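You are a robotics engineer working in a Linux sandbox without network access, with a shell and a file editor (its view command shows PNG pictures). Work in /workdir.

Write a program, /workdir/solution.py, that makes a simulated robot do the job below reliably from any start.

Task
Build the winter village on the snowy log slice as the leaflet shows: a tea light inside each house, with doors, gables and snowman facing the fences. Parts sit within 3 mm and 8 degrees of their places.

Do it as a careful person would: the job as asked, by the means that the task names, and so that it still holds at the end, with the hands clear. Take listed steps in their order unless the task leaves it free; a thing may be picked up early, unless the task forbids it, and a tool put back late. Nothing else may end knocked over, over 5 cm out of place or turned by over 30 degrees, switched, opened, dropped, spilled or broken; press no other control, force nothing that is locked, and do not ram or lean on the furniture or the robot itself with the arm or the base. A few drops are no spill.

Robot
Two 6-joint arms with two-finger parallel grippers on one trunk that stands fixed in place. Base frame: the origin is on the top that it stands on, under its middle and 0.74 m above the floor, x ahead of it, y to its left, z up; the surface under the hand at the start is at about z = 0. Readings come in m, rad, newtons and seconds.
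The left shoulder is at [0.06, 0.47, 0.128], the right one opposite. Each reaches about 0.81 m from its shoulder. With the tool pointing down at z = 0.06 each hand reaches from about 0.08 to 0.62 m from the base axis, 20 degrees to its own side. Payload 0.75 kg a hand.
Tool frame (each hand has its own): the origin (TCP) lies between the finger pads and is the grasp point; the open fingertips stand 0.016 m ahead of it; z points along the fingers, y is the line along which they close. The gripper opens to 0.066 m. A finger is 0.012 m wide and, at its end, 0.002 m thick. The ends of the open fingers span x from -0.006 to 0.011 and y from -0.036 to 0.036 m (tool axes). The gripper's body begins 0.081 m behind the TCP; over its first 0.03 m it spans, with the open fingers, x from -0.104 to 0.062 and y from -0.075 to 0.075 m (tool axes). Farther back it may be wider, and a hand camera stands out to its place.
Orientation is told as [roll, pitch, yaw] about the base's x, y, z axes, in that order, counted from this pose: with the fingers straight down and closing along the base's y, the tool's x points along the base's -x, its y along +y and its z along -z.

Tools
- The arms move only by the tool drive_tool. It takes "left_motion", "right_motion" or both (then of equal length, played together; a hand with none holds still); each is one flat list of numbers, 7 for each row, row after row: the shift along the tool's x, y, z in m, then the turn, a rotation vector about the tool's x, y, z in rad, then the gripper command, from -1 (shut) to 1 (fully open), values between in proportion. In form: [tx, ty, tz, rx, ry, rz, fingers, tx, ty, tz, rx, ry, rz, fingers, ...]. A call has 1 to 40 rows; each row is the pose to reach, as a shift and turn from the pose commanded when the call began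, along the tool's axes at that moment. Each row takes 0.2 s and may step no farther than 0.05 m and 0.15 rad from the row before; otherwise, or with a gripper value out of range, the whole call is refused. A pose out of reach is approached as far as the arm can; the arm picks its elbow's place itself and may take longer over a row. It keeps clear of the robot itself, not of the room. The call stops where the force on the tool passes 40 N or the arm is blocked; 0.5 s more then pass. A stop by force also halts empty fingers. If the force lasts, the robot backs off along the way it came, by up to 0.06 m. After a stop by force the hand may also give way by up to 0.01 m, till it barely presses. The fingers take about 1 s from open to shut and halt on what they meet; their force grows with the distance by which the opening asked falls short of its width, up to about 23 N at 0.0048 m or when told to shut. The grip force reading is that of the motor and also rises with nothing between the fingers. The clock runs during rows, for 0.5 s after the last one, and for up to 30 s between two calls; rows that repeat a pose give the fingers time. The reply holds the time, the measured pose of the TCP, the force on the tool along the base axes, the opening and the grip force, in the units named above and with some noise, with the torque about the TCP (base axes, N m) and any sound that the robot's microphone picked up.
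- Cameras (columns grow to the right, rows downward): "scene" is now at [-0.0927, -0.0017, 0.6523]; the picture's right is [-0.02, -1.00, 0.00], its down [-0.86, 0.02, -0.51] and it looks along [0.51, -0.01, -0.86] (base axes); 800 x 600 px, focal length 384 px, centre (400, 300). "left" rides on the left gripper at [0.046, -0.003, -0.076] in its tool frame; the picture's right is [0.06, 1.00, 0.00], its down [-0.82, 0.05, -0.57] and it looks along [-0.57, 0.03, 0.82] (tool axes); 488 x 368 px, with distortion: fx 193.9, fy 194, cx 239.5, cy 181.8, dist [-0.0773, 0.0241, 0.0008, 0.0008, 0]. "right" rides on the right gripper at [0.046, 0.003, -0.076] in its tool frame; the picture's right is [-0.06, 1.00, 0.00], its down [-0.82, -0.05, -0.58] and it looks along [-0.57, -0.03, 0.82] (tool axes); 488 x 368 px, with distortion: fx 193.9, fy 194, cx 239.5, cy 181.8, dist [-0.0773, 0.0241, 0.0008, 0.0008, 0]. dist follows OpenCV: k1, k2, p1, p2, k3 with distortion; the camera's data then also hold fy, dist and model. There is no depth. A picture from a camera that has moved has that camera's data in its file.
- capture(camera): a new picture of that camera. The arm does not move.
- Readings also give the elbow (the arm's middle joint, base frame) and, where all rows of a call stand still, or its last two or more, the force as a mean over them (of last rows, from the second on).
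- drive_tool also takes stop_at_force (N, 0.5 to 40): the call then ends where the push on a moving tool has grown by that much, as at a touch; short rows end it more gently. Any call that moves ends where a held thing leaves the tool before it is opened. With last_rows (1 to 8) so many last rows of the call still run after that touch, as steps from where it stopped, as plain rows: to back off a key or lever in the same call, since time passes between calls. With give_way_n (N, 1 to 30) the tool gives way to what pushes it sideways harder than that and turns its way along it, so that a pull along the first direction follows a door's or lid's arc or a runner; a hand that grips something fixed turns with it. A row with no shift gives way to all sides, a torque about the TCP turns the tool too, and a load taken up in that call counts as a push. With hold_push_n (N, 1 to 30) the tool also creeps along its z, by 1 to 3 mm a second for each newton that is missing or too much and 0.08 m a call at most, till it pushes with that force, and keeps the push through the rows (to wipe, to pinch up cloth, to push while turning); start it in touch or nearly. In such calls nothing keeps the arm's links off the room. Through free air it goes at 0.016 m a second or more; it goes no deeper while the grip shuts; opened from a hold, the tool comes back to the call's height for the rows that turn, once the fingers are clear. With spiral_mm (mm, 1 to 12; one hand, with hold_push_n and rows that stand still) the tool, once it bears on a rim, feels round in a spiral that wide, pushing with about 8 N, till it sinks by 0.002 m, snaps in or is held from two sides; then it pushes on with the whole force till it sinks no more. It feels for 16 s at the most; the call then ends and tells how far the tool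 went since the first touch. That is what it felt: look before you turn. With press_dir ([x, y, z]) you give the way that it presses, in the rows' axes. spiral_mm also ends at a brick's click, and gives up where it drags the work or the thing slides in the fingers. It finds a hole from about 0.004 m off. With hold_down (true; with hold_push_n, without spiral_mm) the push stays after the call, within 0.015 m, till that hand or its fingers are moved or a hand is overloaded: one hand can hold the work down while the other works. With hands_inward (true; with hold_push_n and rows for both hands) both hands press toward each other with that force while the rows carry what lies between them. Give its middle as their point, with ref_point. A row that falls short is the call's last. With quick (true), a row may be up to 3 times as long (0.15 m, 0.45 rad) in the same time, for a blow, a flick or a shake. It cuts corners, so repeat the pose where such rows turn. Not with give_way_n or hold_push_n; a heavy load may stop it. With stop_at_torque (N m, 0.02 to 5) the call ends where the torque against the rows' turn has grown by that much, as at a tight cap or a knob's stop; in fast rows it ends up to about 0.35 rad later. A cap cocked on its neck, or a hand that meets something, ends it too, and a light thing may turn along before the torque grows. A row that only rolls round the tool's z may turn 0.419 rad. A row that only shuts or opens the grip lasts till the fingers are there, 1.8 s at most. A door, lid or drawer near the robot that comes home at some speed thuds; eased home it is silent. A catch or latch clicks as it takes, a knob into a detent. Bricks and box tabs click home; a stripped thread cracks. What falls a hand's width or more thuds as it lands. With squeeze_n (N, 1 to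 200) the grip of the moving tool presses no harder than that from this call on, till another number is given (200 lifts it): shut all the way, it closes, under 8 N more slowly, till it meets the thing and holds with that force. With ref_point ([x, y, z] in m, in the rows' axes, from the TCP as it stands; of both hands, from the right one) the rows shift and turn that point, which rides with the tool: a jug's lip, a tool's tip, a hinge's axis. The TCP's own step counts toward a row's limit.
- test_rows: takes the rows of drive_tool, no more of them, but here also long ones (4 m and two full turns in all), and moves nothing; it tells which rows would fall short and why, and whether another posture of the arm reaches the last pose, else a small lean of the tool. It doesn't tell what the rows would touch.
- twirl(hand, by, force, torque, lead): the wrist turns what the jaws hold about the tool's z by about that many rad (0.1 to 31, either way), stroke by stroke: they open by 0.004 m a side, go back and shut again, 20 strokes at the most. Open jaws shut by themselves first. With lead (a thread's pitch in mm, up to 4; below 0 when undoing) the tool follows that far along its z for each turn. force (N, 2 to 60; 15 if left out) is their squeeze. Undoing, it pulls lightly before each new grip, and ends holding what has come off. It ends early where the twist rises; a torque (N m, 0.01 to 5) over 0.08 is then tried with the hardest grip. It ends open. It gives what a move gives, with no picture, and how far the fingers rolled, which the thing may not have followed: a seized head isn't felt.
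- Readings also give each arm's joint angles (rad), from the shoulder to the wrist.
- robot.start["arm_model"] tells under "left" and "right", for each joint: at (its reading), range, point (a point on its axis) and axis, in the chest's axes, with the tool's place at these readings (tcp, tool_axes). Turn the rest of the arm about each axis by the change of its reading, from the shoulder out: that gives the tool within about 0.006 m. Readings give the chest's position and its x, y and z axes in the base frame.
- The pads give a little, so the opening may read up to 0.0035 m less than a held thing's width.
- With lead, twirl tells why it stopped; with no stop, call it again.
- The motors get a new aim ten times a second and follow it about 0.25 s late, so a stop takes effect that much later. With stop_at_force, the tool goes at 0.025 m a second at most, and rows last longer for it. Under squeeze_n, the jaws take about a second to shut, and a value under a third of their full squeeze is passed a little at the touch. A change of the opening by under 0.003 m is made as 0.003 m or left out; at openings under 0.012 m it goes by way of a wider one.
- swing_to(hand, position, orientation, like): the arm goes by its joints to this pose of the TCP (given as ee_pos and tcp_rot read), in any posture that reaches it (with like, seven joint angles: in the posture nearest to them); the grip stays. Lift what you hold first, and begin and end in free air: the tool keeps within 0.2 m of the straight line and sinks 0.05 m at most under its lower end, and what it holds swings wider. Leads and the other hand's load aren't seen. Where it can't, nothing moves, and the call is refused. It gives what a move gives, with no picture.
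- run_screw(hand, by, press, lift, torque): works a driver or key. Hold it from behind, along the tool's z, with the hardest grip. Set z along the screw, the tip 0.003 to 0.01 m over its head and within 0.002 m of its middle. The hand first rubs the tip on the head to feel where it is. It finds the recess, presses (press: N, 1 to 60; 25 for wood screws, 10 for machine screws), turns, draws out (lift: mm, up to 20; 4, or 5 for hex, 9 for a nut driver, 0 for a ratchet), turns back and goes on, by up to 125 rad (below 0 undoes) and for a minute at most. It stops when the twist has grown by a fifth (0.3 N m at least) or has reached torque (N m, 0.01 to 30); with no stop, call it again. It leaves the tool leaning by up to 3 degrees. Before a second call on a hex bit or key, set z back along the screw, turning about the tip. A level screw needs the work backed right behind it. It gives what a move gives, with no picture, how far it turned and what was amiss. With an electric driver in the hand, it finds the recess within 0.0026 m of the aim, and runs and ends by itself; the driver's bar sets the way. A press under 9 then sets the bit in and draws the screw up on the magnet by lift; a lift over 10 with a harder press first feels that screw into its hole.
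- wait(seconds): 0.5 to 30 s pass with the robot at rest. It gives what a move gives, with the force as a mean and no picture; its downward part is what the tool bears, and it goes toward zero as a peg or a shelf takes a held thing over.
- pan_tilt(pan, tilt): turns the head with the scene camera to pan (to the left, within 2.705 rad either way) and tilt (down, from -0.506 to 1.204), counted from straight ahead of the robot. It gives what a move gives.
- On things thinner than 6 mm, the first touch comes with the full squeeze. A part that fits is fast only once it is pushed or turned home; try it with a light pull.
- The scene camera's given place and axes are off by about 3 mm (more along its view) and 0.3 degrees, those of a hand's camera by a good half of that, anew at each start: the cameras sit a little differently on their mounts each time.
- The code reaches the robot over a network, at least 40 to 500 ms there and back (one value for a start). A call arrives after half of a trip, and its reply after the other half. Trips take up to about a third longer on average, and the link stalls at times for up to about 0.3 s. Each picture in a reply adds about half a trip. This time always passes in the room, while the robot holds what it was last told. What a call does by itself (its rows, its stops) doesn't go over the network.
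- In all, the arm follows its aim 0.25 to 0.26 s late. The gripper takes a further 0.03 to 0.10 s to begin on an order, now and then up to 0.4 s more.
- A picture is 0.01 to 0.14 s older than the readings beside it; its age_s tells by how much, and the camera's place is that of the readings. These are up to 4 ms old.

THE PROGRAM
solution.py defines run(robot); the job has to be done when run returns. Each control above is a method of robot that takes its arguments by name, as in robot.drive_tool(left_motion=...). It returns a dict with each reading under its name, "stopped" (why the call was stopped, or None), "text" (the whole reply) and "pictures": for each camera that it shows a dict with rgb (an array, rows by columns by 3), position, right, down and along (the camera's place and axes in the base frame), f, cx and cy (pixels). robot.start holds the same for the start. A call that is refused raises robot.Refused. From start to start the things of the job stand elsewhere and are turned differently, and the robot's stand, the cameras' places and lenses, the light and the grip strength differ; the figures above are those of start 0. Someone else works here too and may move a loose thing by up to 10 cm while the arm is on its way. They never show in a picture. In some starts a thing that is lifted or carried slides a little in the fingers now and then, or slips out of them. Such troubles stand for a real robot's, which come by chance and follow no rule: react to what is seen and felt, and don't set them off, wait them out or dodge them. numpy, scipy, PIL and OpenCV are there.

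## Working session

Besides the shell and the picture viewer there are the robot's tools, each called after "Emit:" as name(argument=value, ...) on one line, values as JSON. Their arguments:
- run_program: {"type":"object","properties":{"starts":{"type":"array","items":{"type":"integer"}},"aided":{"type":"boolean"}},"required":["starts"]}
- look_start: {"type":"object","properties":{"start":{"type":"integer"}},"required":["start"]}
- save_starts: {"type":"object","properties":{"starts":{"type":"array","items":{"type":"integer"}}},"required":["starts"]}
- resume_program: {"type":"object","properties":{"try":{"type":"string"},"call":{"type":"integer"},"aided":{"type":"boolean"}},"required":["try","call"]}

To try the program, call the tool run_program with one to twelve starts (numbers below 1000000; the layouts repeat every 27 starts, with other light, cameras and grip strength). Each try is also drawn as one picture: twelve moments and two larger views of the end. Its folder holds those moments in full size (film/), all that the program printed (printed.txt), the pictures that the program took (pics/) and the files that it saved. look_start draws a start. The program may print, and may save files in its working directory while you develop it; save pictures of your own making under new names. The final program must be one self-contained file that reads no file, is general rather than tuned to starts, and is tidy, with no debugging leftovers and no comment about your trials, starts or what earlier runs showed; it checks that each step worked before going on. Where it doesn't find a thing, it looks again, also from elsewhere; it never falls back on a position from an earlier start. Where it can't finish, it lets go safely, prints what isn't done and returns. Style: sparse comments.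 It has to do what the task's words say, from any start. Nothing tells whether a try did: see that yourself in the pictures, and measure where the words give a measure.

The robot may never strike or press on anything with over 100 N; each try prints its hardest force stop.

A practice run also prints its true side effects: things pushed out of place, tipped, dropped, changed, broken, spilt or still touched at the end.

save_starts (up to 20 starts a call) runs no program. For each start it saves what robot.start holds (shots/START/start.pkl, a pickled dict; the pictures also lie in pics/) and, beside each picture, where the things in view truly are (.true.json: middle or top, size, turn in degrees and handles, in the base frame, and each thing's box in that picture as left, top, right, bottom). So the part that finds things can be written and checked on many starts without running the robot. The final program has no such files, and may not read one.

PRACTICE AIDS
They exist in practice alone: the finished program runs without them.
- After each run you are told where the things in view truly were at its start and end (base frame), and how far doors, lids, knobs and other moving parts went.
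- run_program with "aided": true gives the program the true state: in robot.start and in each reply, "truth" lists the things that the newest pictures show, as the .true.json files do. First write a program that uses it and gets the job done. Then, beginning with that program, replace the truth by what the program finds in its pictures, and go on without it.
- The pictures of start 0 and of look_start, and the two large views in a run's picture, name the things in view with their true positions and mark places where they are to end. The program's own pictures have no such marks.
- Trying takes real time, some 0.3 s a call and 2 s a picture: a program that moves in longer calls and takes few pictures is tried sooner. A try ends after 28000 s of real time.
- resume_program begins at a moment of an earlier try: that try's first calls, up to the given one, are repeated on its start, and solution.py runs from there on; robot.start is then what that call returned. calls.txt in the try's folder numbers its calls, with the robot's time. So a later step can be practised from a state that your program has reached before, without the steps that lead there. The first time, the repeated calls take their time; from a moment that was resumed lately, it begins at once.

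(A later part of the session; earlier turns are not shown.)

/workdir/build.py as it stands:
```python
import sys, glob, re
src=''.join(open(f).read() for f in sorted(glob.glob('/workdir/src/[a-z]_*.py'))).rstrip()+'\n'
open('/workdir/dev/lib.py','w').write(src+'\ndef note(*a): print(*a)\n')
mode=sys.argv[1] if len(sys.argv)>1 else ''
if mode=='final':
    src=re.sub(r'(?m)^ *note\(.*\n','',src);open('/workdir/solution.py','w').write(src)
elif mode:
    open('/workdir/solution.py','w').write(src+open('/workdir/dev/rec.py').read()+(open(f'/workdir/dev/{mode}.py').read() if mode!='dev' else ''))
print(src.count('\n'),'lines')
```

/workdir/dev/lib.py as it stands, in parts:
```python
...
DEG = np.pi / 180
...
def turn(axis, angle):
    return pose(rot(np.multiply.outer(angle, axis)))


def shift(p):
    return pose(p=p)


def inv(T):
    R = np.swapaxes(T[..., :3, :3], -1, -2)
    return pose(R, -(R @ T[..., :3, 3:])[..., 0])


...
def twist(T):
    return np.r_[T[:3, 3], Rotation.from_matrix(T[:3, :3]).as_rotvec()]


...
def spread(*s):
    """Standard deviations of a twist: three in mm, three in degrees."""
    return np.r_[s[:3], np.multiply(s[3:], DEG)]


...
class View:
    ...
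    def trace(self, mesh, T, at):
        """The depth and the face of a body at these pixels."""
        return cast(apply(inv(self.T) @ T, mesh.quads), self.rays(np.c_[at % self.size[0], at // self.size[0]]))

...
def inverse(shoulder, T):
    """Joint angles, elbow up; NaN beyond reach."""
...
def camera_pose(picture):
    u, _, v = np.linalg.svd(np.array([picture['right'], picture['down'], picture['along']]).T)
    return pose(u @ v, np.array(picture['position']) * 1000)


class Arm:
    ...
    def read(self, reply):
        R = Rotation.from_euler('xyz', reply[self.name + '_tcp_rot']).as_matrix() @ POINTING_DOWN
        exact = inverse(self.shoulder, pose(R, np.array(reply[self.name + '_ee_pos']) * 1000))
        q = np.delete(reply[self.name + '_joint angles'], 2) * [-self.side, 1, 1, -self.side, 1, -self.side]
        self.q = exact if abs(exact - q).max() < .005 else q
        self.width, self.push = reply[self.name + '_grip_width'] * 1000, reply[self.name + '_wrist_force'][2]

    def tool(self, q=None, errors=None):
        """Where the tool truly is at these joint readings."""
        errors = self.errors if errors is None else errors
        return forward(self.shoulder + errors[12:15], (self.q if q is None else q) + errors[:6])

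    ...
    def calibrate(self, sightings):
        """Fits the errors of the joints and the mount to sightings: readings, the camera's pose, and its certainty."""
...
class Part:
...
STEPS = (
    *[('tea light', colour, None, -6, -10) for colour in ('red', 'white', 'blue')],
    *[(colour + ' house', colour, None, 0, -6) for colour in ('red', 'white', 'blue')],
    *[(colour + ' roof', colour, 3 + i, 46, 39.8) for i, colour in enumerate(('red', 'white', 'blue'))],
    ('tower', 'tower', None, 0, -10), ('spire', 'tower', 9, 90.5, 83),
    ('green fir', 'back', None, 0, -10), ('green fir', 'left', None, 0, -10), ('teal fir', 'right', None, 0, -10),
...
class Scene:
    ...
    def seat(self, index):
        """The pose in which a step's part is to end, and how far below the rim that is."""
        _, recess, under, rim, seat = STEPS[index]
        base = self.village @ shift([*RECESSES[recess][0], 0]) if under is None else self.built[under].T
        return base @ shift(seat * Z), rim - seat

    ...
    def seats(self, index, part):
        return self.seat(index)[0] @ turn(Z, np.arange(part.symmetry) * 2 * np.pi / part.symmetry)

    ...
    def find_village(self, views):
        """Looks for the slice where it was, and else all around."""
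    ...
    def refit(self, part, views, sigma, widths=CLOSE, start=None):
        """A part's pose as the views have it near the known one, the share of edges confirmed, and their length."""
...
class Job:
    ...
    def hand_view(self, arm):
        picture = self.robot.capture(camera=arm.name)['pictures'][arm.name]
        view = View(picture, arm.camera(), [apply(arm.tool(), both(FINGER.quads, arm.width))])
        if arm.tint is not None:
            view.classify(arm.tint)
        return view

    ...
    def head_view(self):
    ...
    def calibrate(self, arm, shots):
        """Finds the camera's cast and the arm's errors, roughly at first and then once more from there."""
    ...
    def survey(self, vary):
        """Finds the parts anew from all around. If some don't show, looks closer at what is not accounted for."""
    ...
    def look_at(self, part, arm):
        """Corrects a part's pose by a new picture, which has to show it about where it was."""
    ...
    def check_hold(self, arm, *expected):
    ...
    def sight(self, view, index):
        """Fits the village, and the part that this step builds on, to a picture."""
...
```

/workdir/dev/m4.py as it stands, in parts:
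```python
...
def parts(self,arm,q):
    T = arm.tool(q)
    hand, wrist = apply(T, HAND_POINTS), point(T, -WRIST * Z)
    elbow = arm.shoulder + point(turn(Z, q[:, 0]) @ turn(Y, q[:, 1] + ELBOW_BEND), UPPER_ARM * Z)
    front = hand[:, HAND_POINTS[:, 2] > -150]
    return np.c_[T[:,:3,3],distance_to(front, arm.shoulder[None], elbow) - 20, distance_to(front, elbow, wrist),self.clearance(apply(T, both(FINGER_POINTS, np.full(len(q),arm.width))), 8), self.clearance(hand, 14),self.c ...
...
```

View /tmp/a.png

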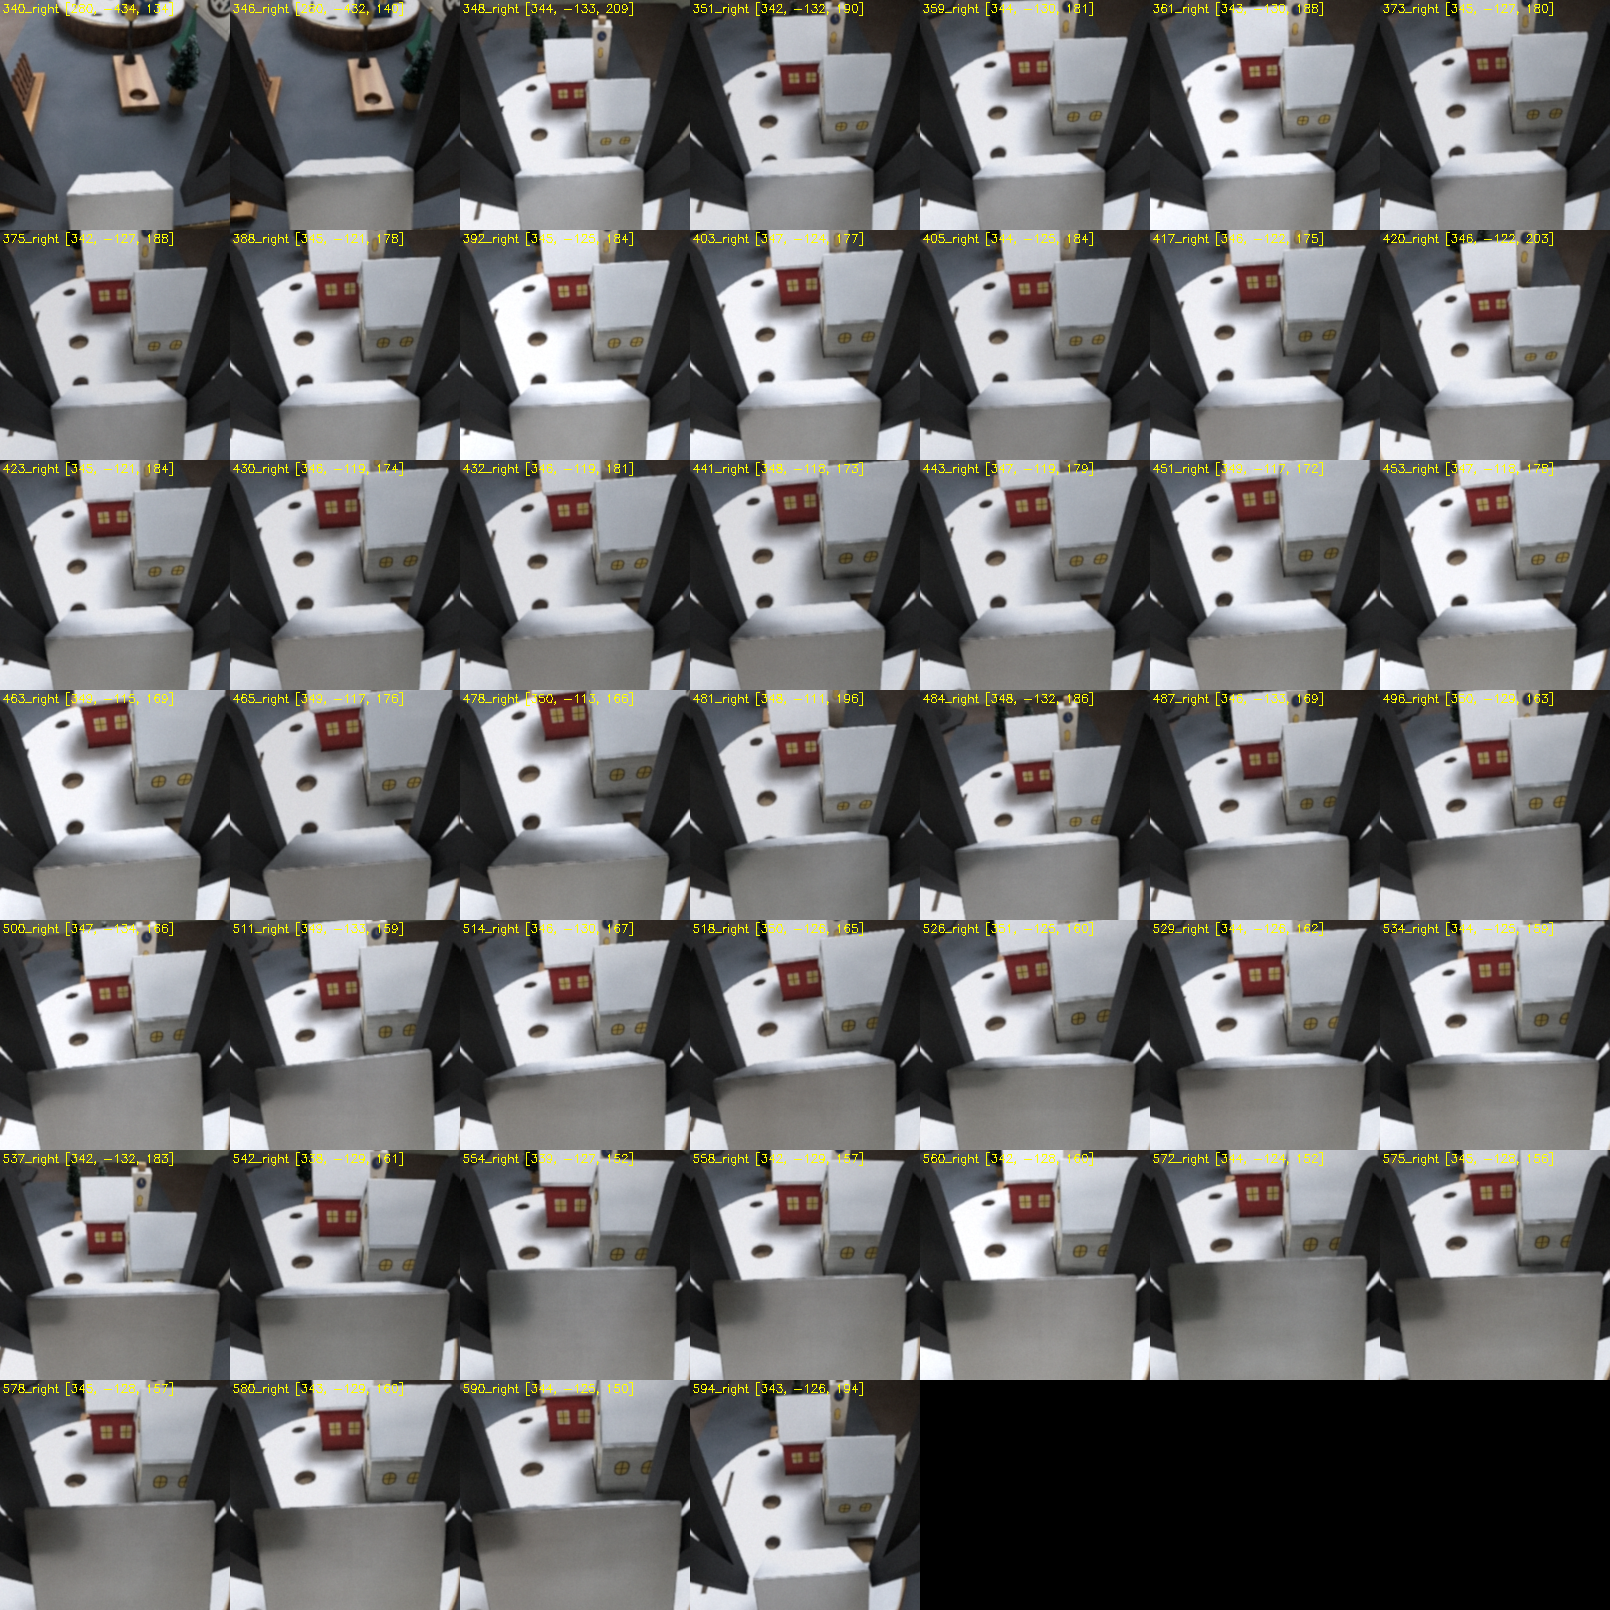

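```bash
cd /workdir && python build.py x3
```

```text
2053 lines
```

Emit:
run_program(starts=[303,300])

```text
start 303: the program ran to its end; ended at 1200 s after 698 calls; force stops 0; side effects: none; picture: runs/032_start303/film.png
truly, at the start (base frame, m): snowy log slice middle [0.33, 0.0, 0.027], turned -90.0 degrees; battery tea light middle [0.218, 0.383, 0.03], turned 5.0 degrees; red cottage middle [0.475, 0.375, 0.035], turned 141.0 degrees; red gabled roof middle [0.406, -0.376, 0.032], turned -59.0 degrees; battery tea light middle [0.12, 0.137, 0.018], turned 115.0 degrees; white chapel middle [0.42, 0.272, 0.035], turned -170.0 degrees; white gabled roof middle [0.42, -0.265, 0.032], turned -100.0 degrees; battery tea light middle [0.145, -0.022, 0.024], turned -36.0 degrees; blue cottage middle [0.286, 0.346, 0.035], turned -113.0 degrees; blue gabled roof middle [0.289, -0.391, 0.032], turned -92.0 degrees; clock tower middle [0.398, 0.183, 0.058], turned 176.0 degrees; tower spire middle [0.396, -0.182, 0.041], turned 3.0 degrees; green village fir middle [0.293, 0.266, 0.055], turned -8.0 degrees; green village fir middle [0.342, 0.212, 0.055], turned -97.0 degrees; teal village fir middle [0.359, -0.274, 0.043], turned 0.0 degrees; picket fence middle [0.21, -0.255, 0.029], turned -90.0 degrees
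truly, at the end (base frame, m): snowy log slice middle [0.33, 0.0, 0.027], turned -90.0 degrees; red cottage middle [0.348, 0.088, 0.059], turned -90.0 degrees; red gabled roof middle [0.347, 0.088, 0.095], turned 90.0 degrees; white chapel middle [0.388, 0.012, 0.059], turned -90.0 degrees; white gabled roof middle [0.387, 0.012, 0.095], turned 90.0 degrees; blue cottage middle [0.347, -0.094, 0.059], turned -90.0 degrees; blue gabled roof middle [0.347, -0.093, 0.095], turned -90.0 degrees; clock tower middle [0.396, -0.042, 0.078], turned 180.0 degrees; tower spire middle [0.397, -0.042, 0.143], turned 0.0 degrees; green village fir middle [0.292, 0.112, 0.075], turned 136.0 degrees; green village fir middle [0.404, 0.068, 0.075], turned -112.0 degrees; teal village fir middle [0.286, -0.108, 0.063], turned -131.0 degrees; picket fence middle [0.256, -0.048, 0.049], turned -90.0 degrees; picket fence middle [0.256, 0.047, 0.049], turned -90.0 degrees; little snowman middle [0.307, 0.022, 0.06], turned -87.0 degrees; model street lantern middle [0.312, -0.031, 0.069], turned -100.0 degrees
[699] clutter 276
END calls 699 wall 1736 in calls 1660

start 300: the program ran to its end; ended at 865 s after 582 calls; force stops 0; side effects: none; picture: runs/032_start300/film.png
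truly, at the start (base frame, m): snowy log slice middle [0.33, 0.0, 0.027], turned -90.0 degrees; battery tea light middle [0.199, 0.419, 0.018], turned 119.0 degrees; red cottage middle [0.458, 0.354, 0.035], turned -24.0 degrees; red gabled roof middle [0.451, -0.353, 0.032], turned -91.0 degrees; battery tea light middle [0.14, 0.275, 0.018], turned 149.0 degrees; white chapel middle [0.42, 0.272, 0.035], turned -170.0 degrees; white gabled roof middle [0.42, -0.265, 0.032], turned -100.0 degrees; battery tea light middle [0.127, 0.173, 0.018], turned -149.0 degrees; blue cottage middle [0.286, 0.344, 0.035], turned 105.0 degrees; blue gabled roof middle [0.348, -0.331, 0.032], turned 88.0 degrees; clock tower middle [0.446, 0.182, 0.058], turned 168.0 degrees; tower spire middle [0.449, -0.192, 0.041], turned -86.0 degrees; green village fir middle [0.278, 0.27, 0.055], turned -67.0 degrees; green village fir middle [0.348, 0.2, 0.055], turned -105.0 degrees; teal village fir middle [0.32, -0.27, 0.043], turned -90.0 degrees; picket fence middle [0.21, -0.255, 0.029], turned -90.0 degrees
truly, at the end (base frame, m): snowy log slice middle [0.33, 0.0, 0.027], turned -90.0 degrees; red cottage middle [0.348, 0.088, 0.059], turned -90.0 degrees; red gabled roof middle [0.348, 0.088, 0.095], turned -90.0 degrees; white chapel middle [0.388, 0.012, 0.059], turned -90.0 degrees; white gabled roof middle [0.388, 0.011, 0.095], turned -90.0 degrees; blue cottage middle [0.346, -0.094, 0.059], turned -90.0 degrees; blue gabled roof middle [0.346, -0.095, 0.095], turned 90.0 degrees; clock tower middle [0.396, -0.042, 0.078], turned 180.0 degrees; tower spire middle [0.396, -0.042, 0.143], turned 0.0 degrees; green village fir middle [0.292, 0.112, 0.075], turned -88.0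 degrees; green village fir middle [0.404, 0.068, 0.075], turned -108.0 degrees; teal village fir middle [0.286, -0.108, 0.063], turned 132.0 degrees; picket fence middle [0.256, -0.048, 0.049], turned -90.0 degrees; picket fence middle [0.256, 0.048, 0.049], turned -90.0 degrees; little snowman middle [0.307, 0.022, 0.06], turned -90.0 degrees; model street lantern middle [0.312, -0.03, 0.069], turned -119.0 degrees
[583] clutter 256
END calls 583 wall 1274 in calls 1213
```

```bash
cd /workdir; grep "PECK\|SEATED.*roof\|Setback" runs/032_start303/log.txt | cut -c1-150; grep -B3 Setback runs/032_start300/log.txt; echo; grep -h "PECK.*roof" runs/030*/log.txt runs/032_start300/log.txt | cut -c1-120; grep "roof" runs/032_start303/log.txt | grep -v "keep\|score\|found" | cut -c1-150
```

```text
[59] PECK tea light 0 [348.4 88.6] 4 [0.9 -0.3 -0.3 -0.4 -0.4 0.1]
[82] PECK tea light 0 [388.6 12.7] 4 [-0.2 -0.9 2.2 -0.2 0.3 0.3]
[90] PECK tea light 1 [388.6 12.7] 4 [0.7 -1.0 -0.7 0.5 -0.1 -0.3]
Setback: the tea light is no longer where it was
[158] PECK tea light 0 [346.9 -93.9] 4 [-0.7 -0.9 -1.8 0.6 -0.3 0.6]
[192] PECK red house 0 [348.0 88.3] 6 [0.6 -0.3 0.1 0.1 -0.2 -0.3]
[224] PECK white house 0 [388.9 12.6] 6 [0.7 -0.7 -0.2 -0.4 -0.5 0.4]
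[256] PECK blue house 0 [346.6 -93.4] 6 [-0.4 -0.0 -0.7 0.4 -0.2 0.3]
[285] PECK red roof 0 [347.5 87.3] 6.20 [-0.2 0.1 0.1 -0.8 0.6 0.2]
[289] SEATED red roof [-0.4 -0.4 1.9 2.3 -0.4 -0.4] 0.80 [-0.2 0.3 0.5 -0.2 -0.1 -0.2] 0.78
[314] PECK white roof 0 [387.6 11.5] 6.20 [-0.4 0.1 0.4 -0.1 0.5 0.4]
[318] SEATED white roof [-0.6 1.2 2.2 0.2 -0.0 0.5] 0.70 [-0.4 0.1 -0.1 -0.5 -0.1 -0.0] 0.59
[344] PECK blue roof 0 [345.9 -93.0] 6.20 [2.3 0.9 2.3 1.7 0.6 0.1]
[348] SEATED blue roof [1.2 0.3 3.2 1.8 -1.2 -0.2] 0.62 [0.8 0.8 0.3 0.2 -0.0 0.3] 0.45
[376] PECK tower 0 [396.7 -43.2] 10 [2.1 -5.1 9.2 -1.1 0.1 0.3]
[391] PECK tower 1 [396.6 -46.8] 10 [0.6 1.1 0.1 3.9 0.2 0.5]
[423] PECK spire 0 [396.5 -42.8] 7.50 [0.1 -0.1 1.3 -0.9 -1.1 -0.2]
[454] PECK green fir 0 [405.2 68.3] 10 [0.0 -1.0 -0.0 -1.1 0.3 -1.7]
[486] PECK green fir 0 [293.9 112.4] 10 [-1.2 -0.3 -0.5 0.8 -0.1 0.0]
[519] PECK teal fir 0 [286.3 -107.1] 10 [-0.8 -1.2 -0.3 -0.7 -0.4 -0.3]
[552] PECK lamp 0 [312.7 -31.8] 10 [0.4 2.5 -2.4 -0.9 1.1 2.3]
[602] PECK snowman 0 [308.7 21.6] 10 [0.8 0.4 0.7 -2.2 2.9 2.3]
[631] PECK fence 0 [256.9 47.8] 10 [-0.7 0.0 0.8 -0.1 1.4 -0.2]
[658] PECK fence 0 [257.0 -48.3] 10 [-0.2 -0.4 1.9 -2.1 2.1 -0.1]
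[699] SEATED red roof [-0.3 0.8 1.3 0.8 -0.8 -0.3] 0.61 [-0.2 0.7 1.1 0.6 -0.5 -0.4] 0.61
[699] SEATED white roof [-0.2 0.3 1.9 0.8 0.1 0.3] 0.58 [0.2 0.3 1.0 0.5 0.1 0.2] 0.57
[699] SEATED blue roof [1.0 0.3 1.8 -0.5 -0.7 -0.2] 0.60 [1.0 0.2 1.3 -0.3 -0.2 -0.3] 0.60

[401] PECK red roof 0 [347.8 87.9] 6.20 [0.3 -0.7 1.9 0.2 -0.0 0.3]
[425] PECK white roof 0 [388.6 11.4] 6.20 [0.7 1.3 4.1 0.2 1.3 -0.9]
[438] PECK white roof 1 [388.8 11.8] 6.20 [0.5 1.8 -0.1 0.6 0.0 -0.9]
[460] PECK blue roof 0 [346.6 -94.4] 6.20 [-1.0 -0.9 3.8 -0.9 0.3 0.4]
[474] PECK blue roof 1 [345.8 -94.7] 6.20 [1.7 2.0 2.0 1.1 0.8 0.5]
[235] PECK red roof 0 [347.8 88.4] 6.20 [0.5 -0.0 0.0 -1.6 0.1 0.1]
[262] PECK white roof 0 [388.6 12.7] 6.20 [0.4 -0.2 1.1 0.3 -0.1 -0.3]
[288] PECK blue roof 0 [346.7 -94.8] 6.20 [1.3 1.8 2.1 0.8 0.1 -0.1]
[281] PECK red roof 0 [348.4 88.5] 6.20 [0.5 2.0 2.9 0.7 0.2 0.3]
[292] PECK red roof 1 [348.2 88.4] 6.20 [0.7 4.0 2.0 0.0 0.5 0.0]
[359] PECK red roof 0 [348.7 89.8] 6.20 [0.6 -1.6 0.9 -1.4 0.1 0.1]
[386] PECK white roof 0 [388.7 13.7] 6.20 [0.3 -0.3 0.4 -0.7 0.0 1.3]
[412] PECK blue roof 0 [346.0 -94.6] 6.20 [-0.5 -0.5 2.1 0.7 -0.5 0.3]
[335] PECK red roof 0 [348.9 88.3] 6.20 [-0.3 0.3 1.1 0.4 0.5 0.1]
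[411] PECK white roof 0 [389.5 13.3] 6.20 [0.4 -0.6 0.8 -0.2 0.3 1.2]
[438] PECK blue roof 0 [346.4 -94.6] 6.20 [0.9 1.0 1.9 1.4 0.1 -0.2]
[234] PECK red roof 0 [348.3 87.1] 6.20 [0.8 1.0 2.2 0.2 0.1 0.1]
[263] PECK white roof 0 [388.5 10.2] 6.20 [0.4 1.1 -0.1 -0.3 -0.0 -0.2]
[290] PECK blue roof 0 [346.5 -97.0] 6.20 [0.6 0.8 2.5 0.7 0.8 -0.1]
[303] PECK blue roof 1 [346.3 -96.8] 6.20 [0.7 1.4 2.2 1.7 -0.1 0.4]
[257] PECK red roof 0 [347.2 87.1] 6.20 [-0.4 0.9 -0.3 -0.9 0.5 0.6]
[281] PECK white roof 0 [386.8 10.0] 6.20 [-0.5 -0.8 1.3 -0.6 0.5 0.3]
[304] PECK blue roof 0 [343.9 -95.6] 6.20 [0.8 1.2 1.8 0.8 0.0 0.3]
[233] PECK red roof 0 [348.2 87.1] 6.20 [0.1 -0.4 0.3 -0.6 0.2 -0.1]
[258] PECK white roof 0 [388.8 11.6] 6.20 [-0.2 0.2 1.6 -0.2 0.6 0.6]
[281] PECK blue roof 0 [346.0 -96.8] 6.20 [1.9 2.7 4.1 0.8 0.5 0.1]
[291] PECK blue roof 1 [347.1 -94.8] 6.20 [1.1 1.1 1.8 1.0 0.2 0.5]
[246] PECK red roof 0 [346.9 88.0] 6.20 [0.5 0.8 -0.3 -0.5 0.6 0.5]
[272] PECK white roof 0 [387.9 13.0] 6.20 [0.4 -0.2 0.4 -0.2 0.2 0.6]
[296] PECK blue roof 0 [345.8 -94.6] 6.20 [1.0 0.2 1.9 1.1 0.9 0.0]
[239] PECK red roof 0 [346.7 88.7] 6.20 [0.4 0.8 -0.2 -0.4 -0.2 -0.1]
[261] PECK white roof 0 [388.0 11.5] 6.20 [0.3 -0.4 0.4 -0.5 0.2 0.3]
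[285] PECK blue roof 0 [346.4 -94.7] 6.20 [-0.5 0.4 2.0 0.7 0.3 0.0]
[265] PLAN 6 red roof 5.31 True right 66.00 65.00 <404.6 -374.6 38.7 yaw -59.7 tilt 29.6> <349.3 85.7 101.3 yaw 90.0 tilt 30.1>
[267] look red roof [-0.0 1.5 0.5 -0.0 0.0 0.3] 0.79 0.79 106.50
[270] look red roof [-0.3 0.1 0.0 -0.0 0.0 0.4] 0.86 0.86 126.37
[273] grip red roof [-0.1 0.6 0.3 0.5 0.6 -0.1] 50.40 51.00
[275] hold red roof [0.1 0.4 0.6 0.4 2.7 -0.1] 0.87 [0.6 0.4 0.7 0.5 4.8 -0.1] 0.72 new
[275] PLAN 6 red roof 3.46 True right 51.40 65.40 <401.4 -373.5 62.6 yaw -58.9 tilt 30.1> <349.8 84.6 101.9 yaw 89.9 tilt 33.4>
[277] hold red roof [-0.1 0.2 0.7 0.2 1.2 -0.3] 0.85 [0.2 0.2 0.8 0.2 3.1 -0.3] 0.84 same
[280] hold red roof [-0.1 0.1 0.6 0.2 0.8 -0.2] 0.80 [0.3 0.3 0.7 -0.0 3.3 -0.2] 0.79 same
[285] hold red roof [-0.4 0.0 0.7 0.2 1.2 -0.3] 0.79 [-0.2 -0.0 0.8 0.4 2.5 -0.2] 0.81 same
[285] PECK red roof 0 [347.5 87.3] 6.20 [-0.2 0.1 0.1 -0.8 0.6 0.2]
[289] SEATED red roof [-0.4 -0.4 1.9 2.3 -0.4 -0.4] 0.80 [-0.2 0.3 0.5 -0.2 -0.1 -0.2] 0.78
[289] PLAN 7 white roof 4.66 True right 63.00 65.00 <420.6 -264.4 38.9 yaw -100.1 tilt 22.2> <387.4 10.4 102.2 yaw 89.9 tilt 22.4>
[291] look white roof [0.1 0.6 2.0 -0.0 0.0 0.2] 0.86 0.86 96.81
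[293] look white roof [-0.0 0.5 -1.2 -0.0 0.0 -0.0] 0.83 0.83 121.28
[299] grip white roof [-0.2 -0.1 0.6 0.2 0.1 -0.4] 50.40 51.00
[301] hold white roof [0.3 0.4 0.7 0.5 2.0 -0.0] 0.86 [0.9 0.4 1.4 0.4 6.2 -0.1] 0.87 new
[301] PLAN 7 white roof 2.60 True right 51.40 65.40 <419.1 -263.5 62.2 yaw -100.3 tilt 22.6> <387.9 9.6 103.5 yaw 90.0 tilt 24.5>
[303] hold white roof [0.1 0.1 0.6 0.2 0.5 -0.1] 0.72 [0.9 0.0 1.9 2.6 6.9 0.4] 0.74 same
[307] hold white roof [0.0 0.0 0.7 0.3 0.4 -0.2] 0.71 [1.1 0.1 1.9 2.5 7.6 0.3] 0.74 same
[314] hold white roof [-0.0 0.1 0.6 0.2 0.4 -0.2] 0.65 [0.1 -0.0 1.1 0.8 2.2 -0.0] 0.65 same
[314] PECK white roof 0 [387.6 11.5] 6.20 [-0.4 0.1 0.4 -0.1 0.5 0.4]
[318] SEATED white roof [-0.6 1.2 2.2 0.2 -0.0 0.5] 0.70 [-0.4 0.1 -0.1 -0.5 -0.1 -0.0] 0.59
[318] PLAN 8 blue roof 3.09 True right 66.00 65.00 <289.1 -388.8 38.7 yaw 88.4 tilt 0.5> <344.7 -90.6 101.1 yaw 89.6 tilt 0.3>
[320] look blue roof [-0.4 0.3 1.1 0.1 -0.0 -0.3] 0.86 0.86 126.01
[323] look blue roof [-0.1 -0.1 0.4 0.1 0.0 -0.2] 0.80 0.80 147.97
[325] grip blue roof [0.7 -0.0 -0.1 0.3 0.3 -0.5] 50.40 51.00
[327] hold blue roof [-0.1 0.5 0.0 -0.1 -1.5 -0.4] 0.80 [-0.3 0.5 -1.2 0.0 0.9 -0.7] 0.80 new
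[327] PLAN 8 blue roof 1.54 True right 51.40 65.40 <287.0 -388.1 63.9 yaw 87.3 tilt 1.0> <345.2 -89.8 100.9 yaw 89.2 tilt 1.4>
[329] hold blue roof [-0.2 -0.0 0.4 0.6 -1.8 -0.7] 0.69 [-0.2 0.0 0.3 1.3 -1.9 -0.5] 0.69 same
[331] hold blue roof [-0.2 0.0 0.3 0.5 -1.6 -0.5] 0.66 [-0.2 0.4 1.1 0.4 15.8 -0.5] 0.42 same
[344] hold blue roof [0.8 0.1 -2.1 0.6 -2.9 -0.4] 0.67 [0.9 0.3 -2.5 1.1 -3.4 -0.3] 0.69 same
[344] PECK blue roof 0 [345.9 -93.0] 6.20 [2.3 0.9 2.3 1.7 0.6 0.1]
[348] SEATED blue roof [1.2 0.3 3.2 1.8 -1.2 -0.2] 0.62 [0.8 0.8 0.3 0.2 -0.0 0.3] 0.45
[699] SEATED red roof [-0.3 0.8 1.3 0.8 -0.8 -0.3] 0.61 [-0.2 0.7 1.1 0.6 -0.5 -0.4] 0.61
[699] SEATED white roof [-0.2 0.3 1.9 0.8 0.1 0.3] 0.58 [0.2 0.3 1.0 0.5 0.1 0.2] 0.57
[699] SEATED blue roof [1.0 0.3 1.8 -0.5 -0.7 -0.2] 0.60 [1.0 0.2 1.3 -0.3 -0.2 -0.3] 0.60
```

```bash
cd /workdir && cat dev/py; cat runs/031_start303/pics/346_right.json | head -40 | tr -d ' \n'; cat > /tmp/rp.py <<'E'
import lib,pickle,json,glob,cv2
from lib import *
np.set_printoptions(precision=1,suppress=True,linewidth=200)
def note(*a):
    if a[0] in('hold','SLID','village'): print('   ',*[round(x,2) if isinstance(x,float) else x for x in a[:7]])
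lib.note=note
start=pickle.load(open('/workdir/runs/032_start303/rec.pkl','rb'))[2]
P={}
for f in sorted(glob.glob('/workdir/runs/031_start303/pics/*.png')):
    n=f.split('/')[-1][:-4]
    if n[:3]!='000': P[int(n[:3])]=f
def pic(i):
    j=json.load(open(P[i][:-3]+'json'));j['rgb']=cv2.imread(P[i])[...,::-1];j.setdefault('f',j.get('fx'));return j
class R:
    Refused=Exception
    def capture(s,camera): return {'pictures':{camera:s.p}}
r=R();r.start=start;job=Job(r);arm=job.arms[1];scene=job.scene
def at(i,w):
    r.p=pic(i);arm.q=inverse(arm.shoulder,camera_pose(r.p)@inv(arm.mount));arm.width=w
r.p=pic(4);scene.find_village([job.head_view()])
shots=[]
for i in [i for i in P if i<48 and 'right' in P[i]]:
    at(i,66);shots.append((arm.q,job.hand_view(arm)))
job.calibrate(arm,shots)
for k in range(8):
    p=Part(STEPS[k][0],scene.seat(k)[0]);scene.parts.append(p);scene.built[k]=p
part=Part('blue roof',shift([289,-390,12])@turn(Z,-2*DEG));scene.parts.append(part)
for i in [i for i in P if 336<=i<=340]:
    at(i,66);job.look_at(part,arm)
at(346,50.4);part.in_hand=inv(arm.tool())@shift(24*Z)@part.T
v=job.hand_view(arm);T=scene.refit(part,[v],spread(4,4,4,1,1,2),(6,4,2.5,1.3,.8),start=arm.tool()@part.in_hand);print(T[1:]);part.in_hand=inv(arm.tool())@T[0]
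arm.held,part.width,part.holds,part.views=part,50.4,[part.in_hand],[]
job.check_hold(arm)
last=999
for i in [i for i in P if 346<i<=590]:
    at(i,50.4);seat=max(scene.seats(8,part),key=lambda T:np.trace(inv(T)@arm.tool()@part.in_hand))
    down=i-last>5;last=i
    job.sight(job.check_hold(arm,*[seat]*down),8)
    print(i,'PECK' if down else 'hover',twist(inv(scene.seat(8)[0])@part.T@inv(inv(scene.seat(8)[0])@seat))/spread(1,1,1,1,1,1))
E
dev/py /tmp/rp.py 2>&1 | grep -v village | head -70
```

```text
#!/usr/bin/env bash
export OMP_NUM_THREADS=1 OPENBLAS_NUM_THREADS=1
cd /workdir/dev; PYTHONPATH=/workdir/dev:$PYTHONPATH exec python "$@"
{"position":[0.2798,-0.432,0.1397],"right":[-0.9952,0.0979,-0.0038],"down":[0.0775,0.81,0.5813],"along":[0.06,0.5782,-0.8137],"f":193.9,"cx":239.5,"cy":181.8,"fy":194.0,"dist":[-0.0773,0.0241,0.0008,0.0008,0],"model":"radial","age_s":0.041}(np.float64(0.8369865967213683), np.float64(130.84660697782115))
    hold blue roof [ 0.  -0.   0.  -0.1 -0.1  0. ] 0.84 [ 0.   0.  -0.1 -0.1 -0.  -0. ] 0.84 new
    hold blue roof [-0.  -0.2  0.4 -0.  -0.5 -0. ] 0.64 [-0.  -0.3  0.4 -0.  -0.6 -0. ] 0.64 same
348 hover [ 2.3 -1.3 30.4  0.7 -0.   0. ]
    hold blue roof [-0.1 -0.4  0.5 -0.1 -0.4  0.1] 0.66 [-0.2 -0.4  0.6 -0.2 -0.4  0.1] 0.66 same
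351 hover [-0.   0.4  9.5  0.2  0.5 -0. ]
    hold blue roof [-0.1 -0.3 -0.8  0.4 -2.2 -0.1] 0.65 [-0.1 -0.3 -1.   0.6 -2.5  0. ] 0.65 same
359 PECK [ 0.6 -0.2  1.7  1.   0.2  0.5]
    hold blue roof [-0.1 -0.3 -0.9  0.5 -2.3 -0.1] 0.65 [-0.  -0.2 -1.1  1.  -2.6  0. ] 0.65 same
361 hover [-0.7 -1.3  9.2  0.3  0.5  0.3]
    hold blue roof [ 0.1 -0.2 -2.6  0.6 -3.3 -0.3] 0.63 [ 0.3 -0.1 -3.1  0.8 -3.9 -0.1] 0.66 same
373 PECK [1.4 1.7 1.9 0.9 0.7 0.6]
    hold blue roof [ 0.1 -0.3 -2.6  0.6 -3.4 -0.2] 0.64 [ 0.4 -0.2 -3.1  0.7 -4.  -0.1] 0.65 same
375 hover [-1.2 -1.3  9.4 -0.4  0.8  0. ]
    hold blue roof [ 0.7  0.1 -1.2 -0.1  0.6 -0. ] 0.43 [ 1.7 -0.1 -5.7  0.5 -3.5 -0.1] 0.65 same
    SLID
388 PECK [ 1.5  3.2  2.9 -0.3  0.5  0.2]
    hold blue roof [ 0.   0.  -0.  -0.1 -0.1  0. ] 0.7 [ 0.   0.  -0.1 -0.1 -0.2  0. ] 0.7 same
392 hover [ 0.6 -1.1  8.3 -0.5  1.3  0.3]
    hold blue roof [ 0.2  0.  -1.2  0.5 -1.6  0.2] 0.66 [ 0.3  0.  -1.3  0.6 -1.8  0.2] 0.66 same
403 PECK [1.9 0.3 2.8 0.8 1.1 0.5]
    hold blue roof [ 0.3  0.  -1.2  0.4 -1.7  0.2] 0.67 [ 0.3  0.  -1.4  0.6 -1.8  0.2] 0.67 same
405 hover [-0.9 -1.5  9.5  0.3  1.1  0.1]
    hold blue roof [ 0.9  0.  -2.8  0.7 -2.   0.1] 0.65 [ 1.   0.1 -3.2  0.8 -2.3  0.1] 0.66 same
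417 PECK [1.2 0.7 2.  0.9 0.5 0.5]
    hold blue roof [ 0.9  0.1 -2.8  0.8 -2.   0. ] 0.59 [ 1.1  0.2 -3.3  0.3 -2.4  0. ] 0.61 same
420 hover [ 1.2 -0.2 30.1  0.2  0.6  0.1]
    hold blue roof [ 0.9  0.1 -2.9  0.6 -2.1  0.1] 0.65 [ 1.   0.1 -3.3  0.7 -2.3  0.1] 0.67 same
423 hover [ 0.2  0.2 10.1  0.2  0.6  0.3]
    hold blue roof [ 0.7 -1.  -0.4  0.4  0.4 -0.2] 0.44 [ 1.3  0.2 -4.8  1.7 -3.4 -0. ] 0.65 same
    SLID
430 PECK [ 0.9  1.3  2.2  0.8 -0.1  0.3]
    hold blue roof [ 0.  -0.  -0.   0.1 -0.1  0. ] 0.67 [ 0.  -0.  -0.   0.2 -0.1  0. ] 0.67 same
432 hover [-0.8 -0.1  9.4  0.   0.6  0.1]
    hold blue roof [ 0.3 -0.  -1.3  0.7 -0.9  0. ] 0.66 [ 0.3 -0.  -1.3  0.8 -1.   0. ] 0.66 same
441 PECK [1.3 1.  2.2 0.6 0.2 0.1]
    hold blue roof [ 0.3 -0.  -1.3  0.7 -0.9 -0. ] 0.65 [ 0.3 -0.1 -1.4  1.  -1.   0.1] 0.64 same
443 hover [ 0.3 -0.6  8.   0.3  0.4  0.2]
    hold blue roof [ 0.4 -0.  -2.7  0.8 -1.4 -0.2] 0.64 [ 0.5 -0.1 -2.9  1.1 -1.6 -0.1] 0.65 same
451 PECK [1.6 0.8 2.2 0.5 0.3 0.3]
    hold blue roof [ 0.4 -0.  -2.7  0.8 -1.3 -0.2] 0.61 [ 0.5 -0.  -2.9  1.  -1.5 -0.1] 0.62 same
453 hover [-0.5 -0.4  9.   0.1  1.1  0.3]
    hold blue roof [ 1.2  0.4 -0.7  0.6  1.8  0.3] 0.37 [ 1.7 -0.3 -5.8  2.2 -2.2  0.3] 0.6 new
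    SLID
463 PECK [ 1.4  1.5  2.6  0.6 -0.4  0.1]
    hold blue roof [-0.1  0.1 -0.1 -0.1 -1.1 -0.1] 0.6 [-0.1  0.1 -0.1 -0.3 -1.5 -0.1] 0.59 same
465 hover [ 0.4 -1.7  9.9  1.2  0.4  0.1]
    hold blue roof [ 1.2  0.3 -3.5 -0.9 -1.1 -0.4] 0.54 [ 1.3  0.7 -4.1 -2.4 -1.4 -0.6] 0.58 new
478 PECK [ 2.5 -0.2  3.1  0.3  0.5  0.1]
    hold blue roof [ 0.2 -1.1 -0.3  1.7  1.3 -0.3] 0.3 [ 2.   0.5 -1.  -1.6 11.8  0.4] 0.61 new
    SLID
481 hover [  2.4   1.7  31.  -12.5  -0.2   0.4]
    hold blue roof [ 0.   0.1 -0.  -0.2 -0.1 -0.1] 0.67 [ 0.   0.1 -0.  -0.3 -0.1 -0.2] 0.67 same
484 hover [ 0.3 -0.7 26.6  0.2  0.9  0.6]
    hold blue roof [ 0.   0.1 -0.1 -0.1  0.1 -0. ] 0.65 [ 0.   0.1 -0.1 -0.3  0.1 -0.1] 0.65 same
487 hover [-0.1 -2.5  9.4 -0.6  0.7 -0. ]
    hold blue roof [ 0.6  0.8 -2.2  0.   1.4 -0.1] 0.61 [ 0.4  0.3 -4.6 -0.  -0.1 -0.2] 0.6 new
496 PECK [ 2.5  2.2  6.1 -1.3  0.3  1. ]
    hold blue roof [ 0.6  1.  -1.8  0.   1.7 -0. ] 0.6 [ 1.3 -0.2 -4.   1.5  3.7  0.2] 0.62 same
500 hover [ 0.5 -0.2  9.1 -0.4  0.7  0.6]
    hold blue roof [-0.6 -0.7 -2.8 -0.5 -2.1 -0.6] 0.53 [ 1.  -0.1 -5.5  1.4  3.1 -0. ] 0.55 same
511 PECK [3.7 1.8 3.  4.  0.5 0.8]
    hold blue roof [ 1.3 -1.3  1.   0.6  1.6 -0.3] 0.49 [ 0.8 -0.  -6.1  1.6 -3.2 -0.5] 0.6 new
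    SLID
514 hover [ 0.1 -2.2 12.5  1.2 -1.5  0.5]
    hold blue roof [-0.  -0.2 -0.1  0.5 -0.2  0.1] 0.65 [-0.  -0.3 -0.1  0.7 -0.2  0.2] 0.66 same
518 hover [ 0.8  0.1 10.   0.4  0.1  0.3]
    hold blue roof [ 0.   0.2 -1.1 -2.2 -0.2  0.4] 0.55 [ 1.5  1.3 -0.5 -5.1  4.6  0.2] 0.6 new
526 PECK [ 3.3  0.6  5.7 -0.4  3.5  0.5]
    hold blue roof [ 0.   0.2 -1.1 -2.2 -0.2  0.3] 0.56 [ 0.1  1.2 -1.6 -4.9 -0.2 -0. ] 0.61 same
```

```bash
cd /workdir && cat > /tmp/st.py <<'E'
import glob,re,numpy as np
from collections import defaultdict
np.set_printoptions(precision=1,suppress=True,linewidth=200)
acc,rej,se,fin=(defaultdict(list) for _ in range(4))
for d in sorted(glob.glob('/workdir/runs/0[23]*/log.txt')):
    if d.split('/')[-2][:3]<'026': continue
    L=open(d).read().splitlines();last=None;low=None;fv=False
    for l in L:
        if 'find village' in l: fv=True
        if 'PLAN' in l: fv=False
        m=re.match(r'\[(\d+)\] lower \d+ (\S+) (\S+) (\S+)',l)
        if m: low=float(m[3])
        m=re.match(r'\[(\d+)\] PECK (.*?) (\d) .*\[(.*)\]$',l)
        if m:
            if last: rej[last[0]].append(last[1])
            v=np.array(m[4].split(),float);last=(m[2],[v[2],np.hypot(*v[3:5]),low,int(m[3]),int(d.split('/')[-2][9:]),int(m[1])])
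        m=re.match(r'\[(\d+)\] SEATED (.*?) \[(.*?)\] (\S+) \[(.*?)\]',l)
        if m:
            v=np.array(m[3].split(),float);s=np.array(m[5].split(),float)
            if last and last[0]==m[2]: acc[m[2]].append(last[1]+[v[2],s[2]]);last=None
            elif fv: fin[m[2]].append([v[2],s[2]])
for k,a in acc.items():
    a=np.array(a);print(f'{k:12}',len(a),'peck z',np.percentile(a[:,0],[5,50,95]),'reached',np.percentile(a[:,2],[5,50,95]),'seated',np.percentile(a[:,6],[5,50,95]),np.median(a[:,7]),'final',np.median(fin[k],0) if fin[k] else '')
for k,a in rej.items():
    print(k,[tuple(np.round(x,1).tolist()) for x in a])
E
python /tmp/st.py
```

```text
tea light    120 peck z [-1.8 -1.1 -0.2] reached [4.6 5.2 6.2] seated [-1.6 -0.6  0.4] 0.0 final [-0.8 -0.1]
red house    40 peck z [-0.6  0.3  0.9] reached [5.3 6.3 7.4] seated [-0.9 -0.5  0. ] -0.3 final [-0.2 -0.1]
white house  40 peck z [-1.4 -0.2  1.6] reached [5.4 6.5 7.5] seated [-1.3 -0.5 -0.2] -0.2 final [-0.4 -0.2]
blue house   41 peck z [-0.8 -0.5  1.2] reached [5.6 6.8 8.1] seated [-1.2 -0.7 -0.3] -0.4 final [-0.1  0. ]
red roof     41 peck z [-0.5  0.1  2. ] reached [4.9 6.2 7.2] seated [0.8 1.4 2.3] 0.4 final [0.9 0.8]
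white roof   40 peck z [-0.1  0.7  1.7] reached [4.8 5.5 6.3] seated [0.2 0.9 2.3] 0.3 final [1.7 0.9]
blue roof    41 peck z [0.1 1.9 2.4] reached [3.8 4.9 6.3] seated [1.3 1.9 3.2] 0.2 final [1.5 1. ]
tower        40 peck z [-2.  -1.1  0.8] reached [10.3 11.3 12.6] seated [-2.5 -1.6 -0.3] -0.6 final [-2.  -1.3]
spire        40 peck z [-0.4  0.5  2. ] reached [5.8 6.9 7.8] seated [-1.5 -0.5  1.1] 0.1 final [0.7 0.5]
green fir    80 peck z [-1.2 -0.1  1.6] reached [ 9.4 10.2 11.6] seated [-2.6 -0.9  0.5] 0.0 final [1.1 0.2]
teal fir     40 peck z [-1.9 -0.9  0.8] reached [ 9.2 10.9 11.6] seated [-1.8  0.5  1.9] 0.1 final [-0.6 -0.1]
lamp         40 peck z [-1.6 -0.4  1.1] reached [ 9.3 10.6 13.6] seated [-1.9  0.2  1.3] 0.0 final [-0.6 -0.2]
snowman      40 peck z [-1.2 -0.5  1.5] reached [ 9.9 10.7 12.1] seated [-1.7 -0.8  0.6] 0.05 final [0. 0.]
fence        78 peck z [0.7 1.3 1.9] reached [ 8.3  9.3 10.5] seated [-0.1  0.7  1.3] 0.2 final [0.6 0.1]
fence [(5.1, 10.9, 8.4, 0.0, 111.0, 839.0), (1.4, 3.8, 10.2, 0.0, 184.0, 554.0)]
blue roof [(2.9, 1.4, 4.6, 0.0, 115.0, 541.0), (2.5, 1.2, 4.6, 1.0, 115.0, 554.0), (3.1, 0.6, 4.9, 0.0, 117.0, 448.0), (2.7, 0.3, 5.6, 0.0, 143.0, 388.0), (2.7, 0.9, 4.7, 0.0, 162.0, 285.0), (3.2, 2.0, 5.1, 0.0, 165.0, 280.0), (2.8, 1.2, 4.6, 0.0, 170.0, 324.0), (2.8, 0.1, 4.1, 0.0, 177.0, 293.0), (2.5, 0.4, 3.6, 1.0, 177.0, 307.0), (2.9, 0.6, 5.3, 0.0, 179.0, 286.0), (2.5, 1.3, 5.3, 0.0, 166.0, 281.0), (4.4, 0.4, 5.6, 0.0, 171.0, 424.0), (4.1, 1.1, 3.6, 1.0, 171.0, 435.0), (4.6, 0.8, 2.5, 0.0, 178.0, 324.0), (4.4, 0.7, 3.4, 1.0, 178.0, 335.0), (3.5, 0.7, 4.8, 0.0, 180.0, 300.0), (2.9, 0.7, 5.6, 1.0, 180.0, 308.0), (3.8, 0.9, 4.8, 0.0, 183.0, 460.0), (2.5, 1.1, 4.8, 0.0, 188.0, 290.0), (4.1, 0.9, 5.0, 0.0, 201.0, 281.0)]
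green fir [(0.5, 6.1, 10.3, 0.0, 117.0, 540.0), (8.9, 2.0, 3.8, 0.0, 178.0, 470.0), (1.4, 10.8, 10.6, 0.0, 180.0, 437.0), (8.4, 5.9, 6.1, 0.0, 180.0, 452.0), (7.8, 1.6, 3.2, 1.0, 180.0, 464.0), (3.1, 6.0, 11.7, 0.0, 182.0, 371.0)]
snowman [(4.4, 16.5, 9.5, 0.0, 117.0, 898.0), (3.0, 7.1, 10.2, 0.0, 162.0, 528.0), (2.5, 27.0, 11.5, 0.0, 168.0, 519.0), (3.4, 27.6, 8.7, 0.0, 175.0, 555.0), (7.1, 11.4, 7.2, 0.0, 175.0, 568.0), (4.2, 16.5, 8.5, 0.0, 178.0, 570.0)]
lamp [(6.0, 4.7, 5.0, 0.0, 118.0, 699.0)]
white roof [(4.5, 0.4, 4.9, 0.0, 143.0, 289.0), (3.9, 1.3, 4.6, 1.0, 143.0, 301.0), (5.3, 1.0, 5.9, 0.0, 169.0, 258.0), (4.0, 0.2, 5.0, 1.0, 169.0, 273.0), (23.4, 1.4, -6.9, 0.0, 174.0, 355.0), (4.1, 1.3, 4.8, 0.0, 183.0, 425.0)]
blue house [(6.1, 5.4, 4.6, 0.0, 163.0, 214.0), (1.5, 5.2, 5.4, 0.0, 187.0, 224.0)]
white house [(2.4, 0.8, 5.9, 0.0, 168.0, 178.0)]
spire [(5.4, 0.7, 6.5, 0.0, 174.0, 537.0)]
red roof [(3.6, 0.7, 4.7, 0.0, 178.0, 255.0), (2.9, 0.7, 5.2, 0.0, 186.0, 281.0)]
teal fir [(0.2, 6.0, 9.4, 0.0, 180.0, 515.0)]
tea light [(3.0, 0.7, 5.4, 0.0, 187.0, 111.0), (2.2, 0.4, 4.9, 0.0, 303.0, 82.0)]
tower [(8.3, 1.9, 2.8, 0.0, 204.0, 328.0), (18.1, 5.0, 3.4, 1.0, 204.0, 338.0), (8.7, 0.6, 4.5, 2.0, 204.0, 349.0), (9.2, 1.1, 6.0, 0.0, 303.0, 376.0)]
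```

```bash
cd /workdir && cat > /tmp/rz.py <<'E'
import lib,pickle,sys
from lib import *
lib.note=lambda *a:None
np.set_printoptions(precision=1,suppress=True,linewidth=200)
class R:
    Refused=KeyboardInterrupt
    def __init__(s,d):
        s.f=open(f'/workdir/runs/{d}/rec.pkl','rb');s.start=pickle.load(s.f)[2]
    def __getattr__(s,n):
        def call(**k):
            m,kk,r,_=pickle.load(s.f);assert m==n;return r
        return call
for d in sys.argv[1:]:
    job=Job(R(d));job.survey(False);sc=job.scene;out=[]
    for p in sc.parts:
        if p.upright and p.family in('roof','house','tower','fence','light','spire'):
            T,s,_=sc.refit(p,p.views,spread(1,1,3,.1,.1,2),(2,1.3,.8));out.append((p.kind,round(T[2,3]-p.T[2,3],1)))
    print(d,sorted(out,key=lambda o:o[0].split()[::-1]),flush=True)
    pickle.dump([(p.kind,p.T,[(v.rgb,v.free,v.T,v.f,v.mid) for v in p.views if v.f<300]) for p in sc.parts if p.upright and p.family=='roof'],open(f'/tmp/roof_{d}.pkl','wb'))
E
dev/py /tmp/rz.py 030_start183 030_start184 030_start187 & dev/py /tmp/rz.py 030_start201 030_start197 032_start303; wait
```

```text
030_start183 [('fence', np.float64(-0.7)), ('fence', np.float64(-0.6)), ('blue house', np.float64(0.4)), ('white house', np.float64(-0.1)), ('tea light', np.float64(0.9)), ('tea light', np.float64(0.4)), ('blue roof', np.float64(1.9)), ('red roof', np.float64(2.2)), ('white roof', np.float64(1.7)), ('spire', np.float64(0.5)), ('tower', np.float64(-1.7))]
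030_start201 [('fence', np.float64(-2.6)), ('fence', np.float64(-2.7)), ('blue house', np.float64(0.2)), ('white house', np.float64(-0.0)), ('tea light', np.float64(1.1)), ('blue roof', np.float64(1.6)), ('red roof', np.float64(1.8)), ('white roof', np.float64(1.7)), ('spire', np.float64(0.4)), ('tower', np.float64(-1.7))]
030_start197 [('fence', np.float64(0.4)), ('fence', np.float64(0.3)), ('blue house', np.float64(0.5)), ('tea light', np.float64(1.0)), ('tea light', np.float64(0.7)), ('blue roof', np.float64(1.9)), ('red roof', np.float64(1.6)), ('white roof', np.float64(0.1)), ('spire', np.float64(0.2)), ('tower', np.float64(-1.9))]
030_start184 [('fence', np.float64(-3.4)), ('fence', np.float64(-3.7)), ('blue house', np.float64(0.6)), ('red house', np.float64(0.0)), ('white house', np.float64(0.3)), ('tea light', np.float64(0.5)), ('tea light', np.float64(0.3)), ('blue roof', np.float64(1.8)), ('white roof', np.float64(1.8)), ('spire', np.float64(0.2)), ('tower', np.float64(-1.4))]
032_start303 [('fence', np.float64(-1.1)), ('fence', np.float64(-2.3)), ('blue house', np.float64(0.5)), ('red house', np.float64(0.3)), ('white house', np.float64(0.2)), ('tea light', np.float64(0.6)), ('tea light', np.float64(1.1)), ('blue roof', np.float64(1.3)), ('red roof', np.float64(1.9)), ('white roof', np.float64(1.5)), ('spire', np.float64(0.4)), ('tower', np.float64(-1.4))]
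030_start187 [('fence', np.float64(-3.6)), ('fence', np.float64(-3.1)), ('blue house', np.float64(0.6)), ('white house', np.float64(-0.2)), ('tea light', np.float64(0.6)), ('tea light', np.float64(0.8)), ('tea light', np.float64(1.1)), ('blue roof', np.float64(2.0)), ('red roof', np.float64(1.6)), ('white roof', np.float64(1.5)), ('spire', np.float64(0.3)), ('tower', np.float64(0.0))]
```

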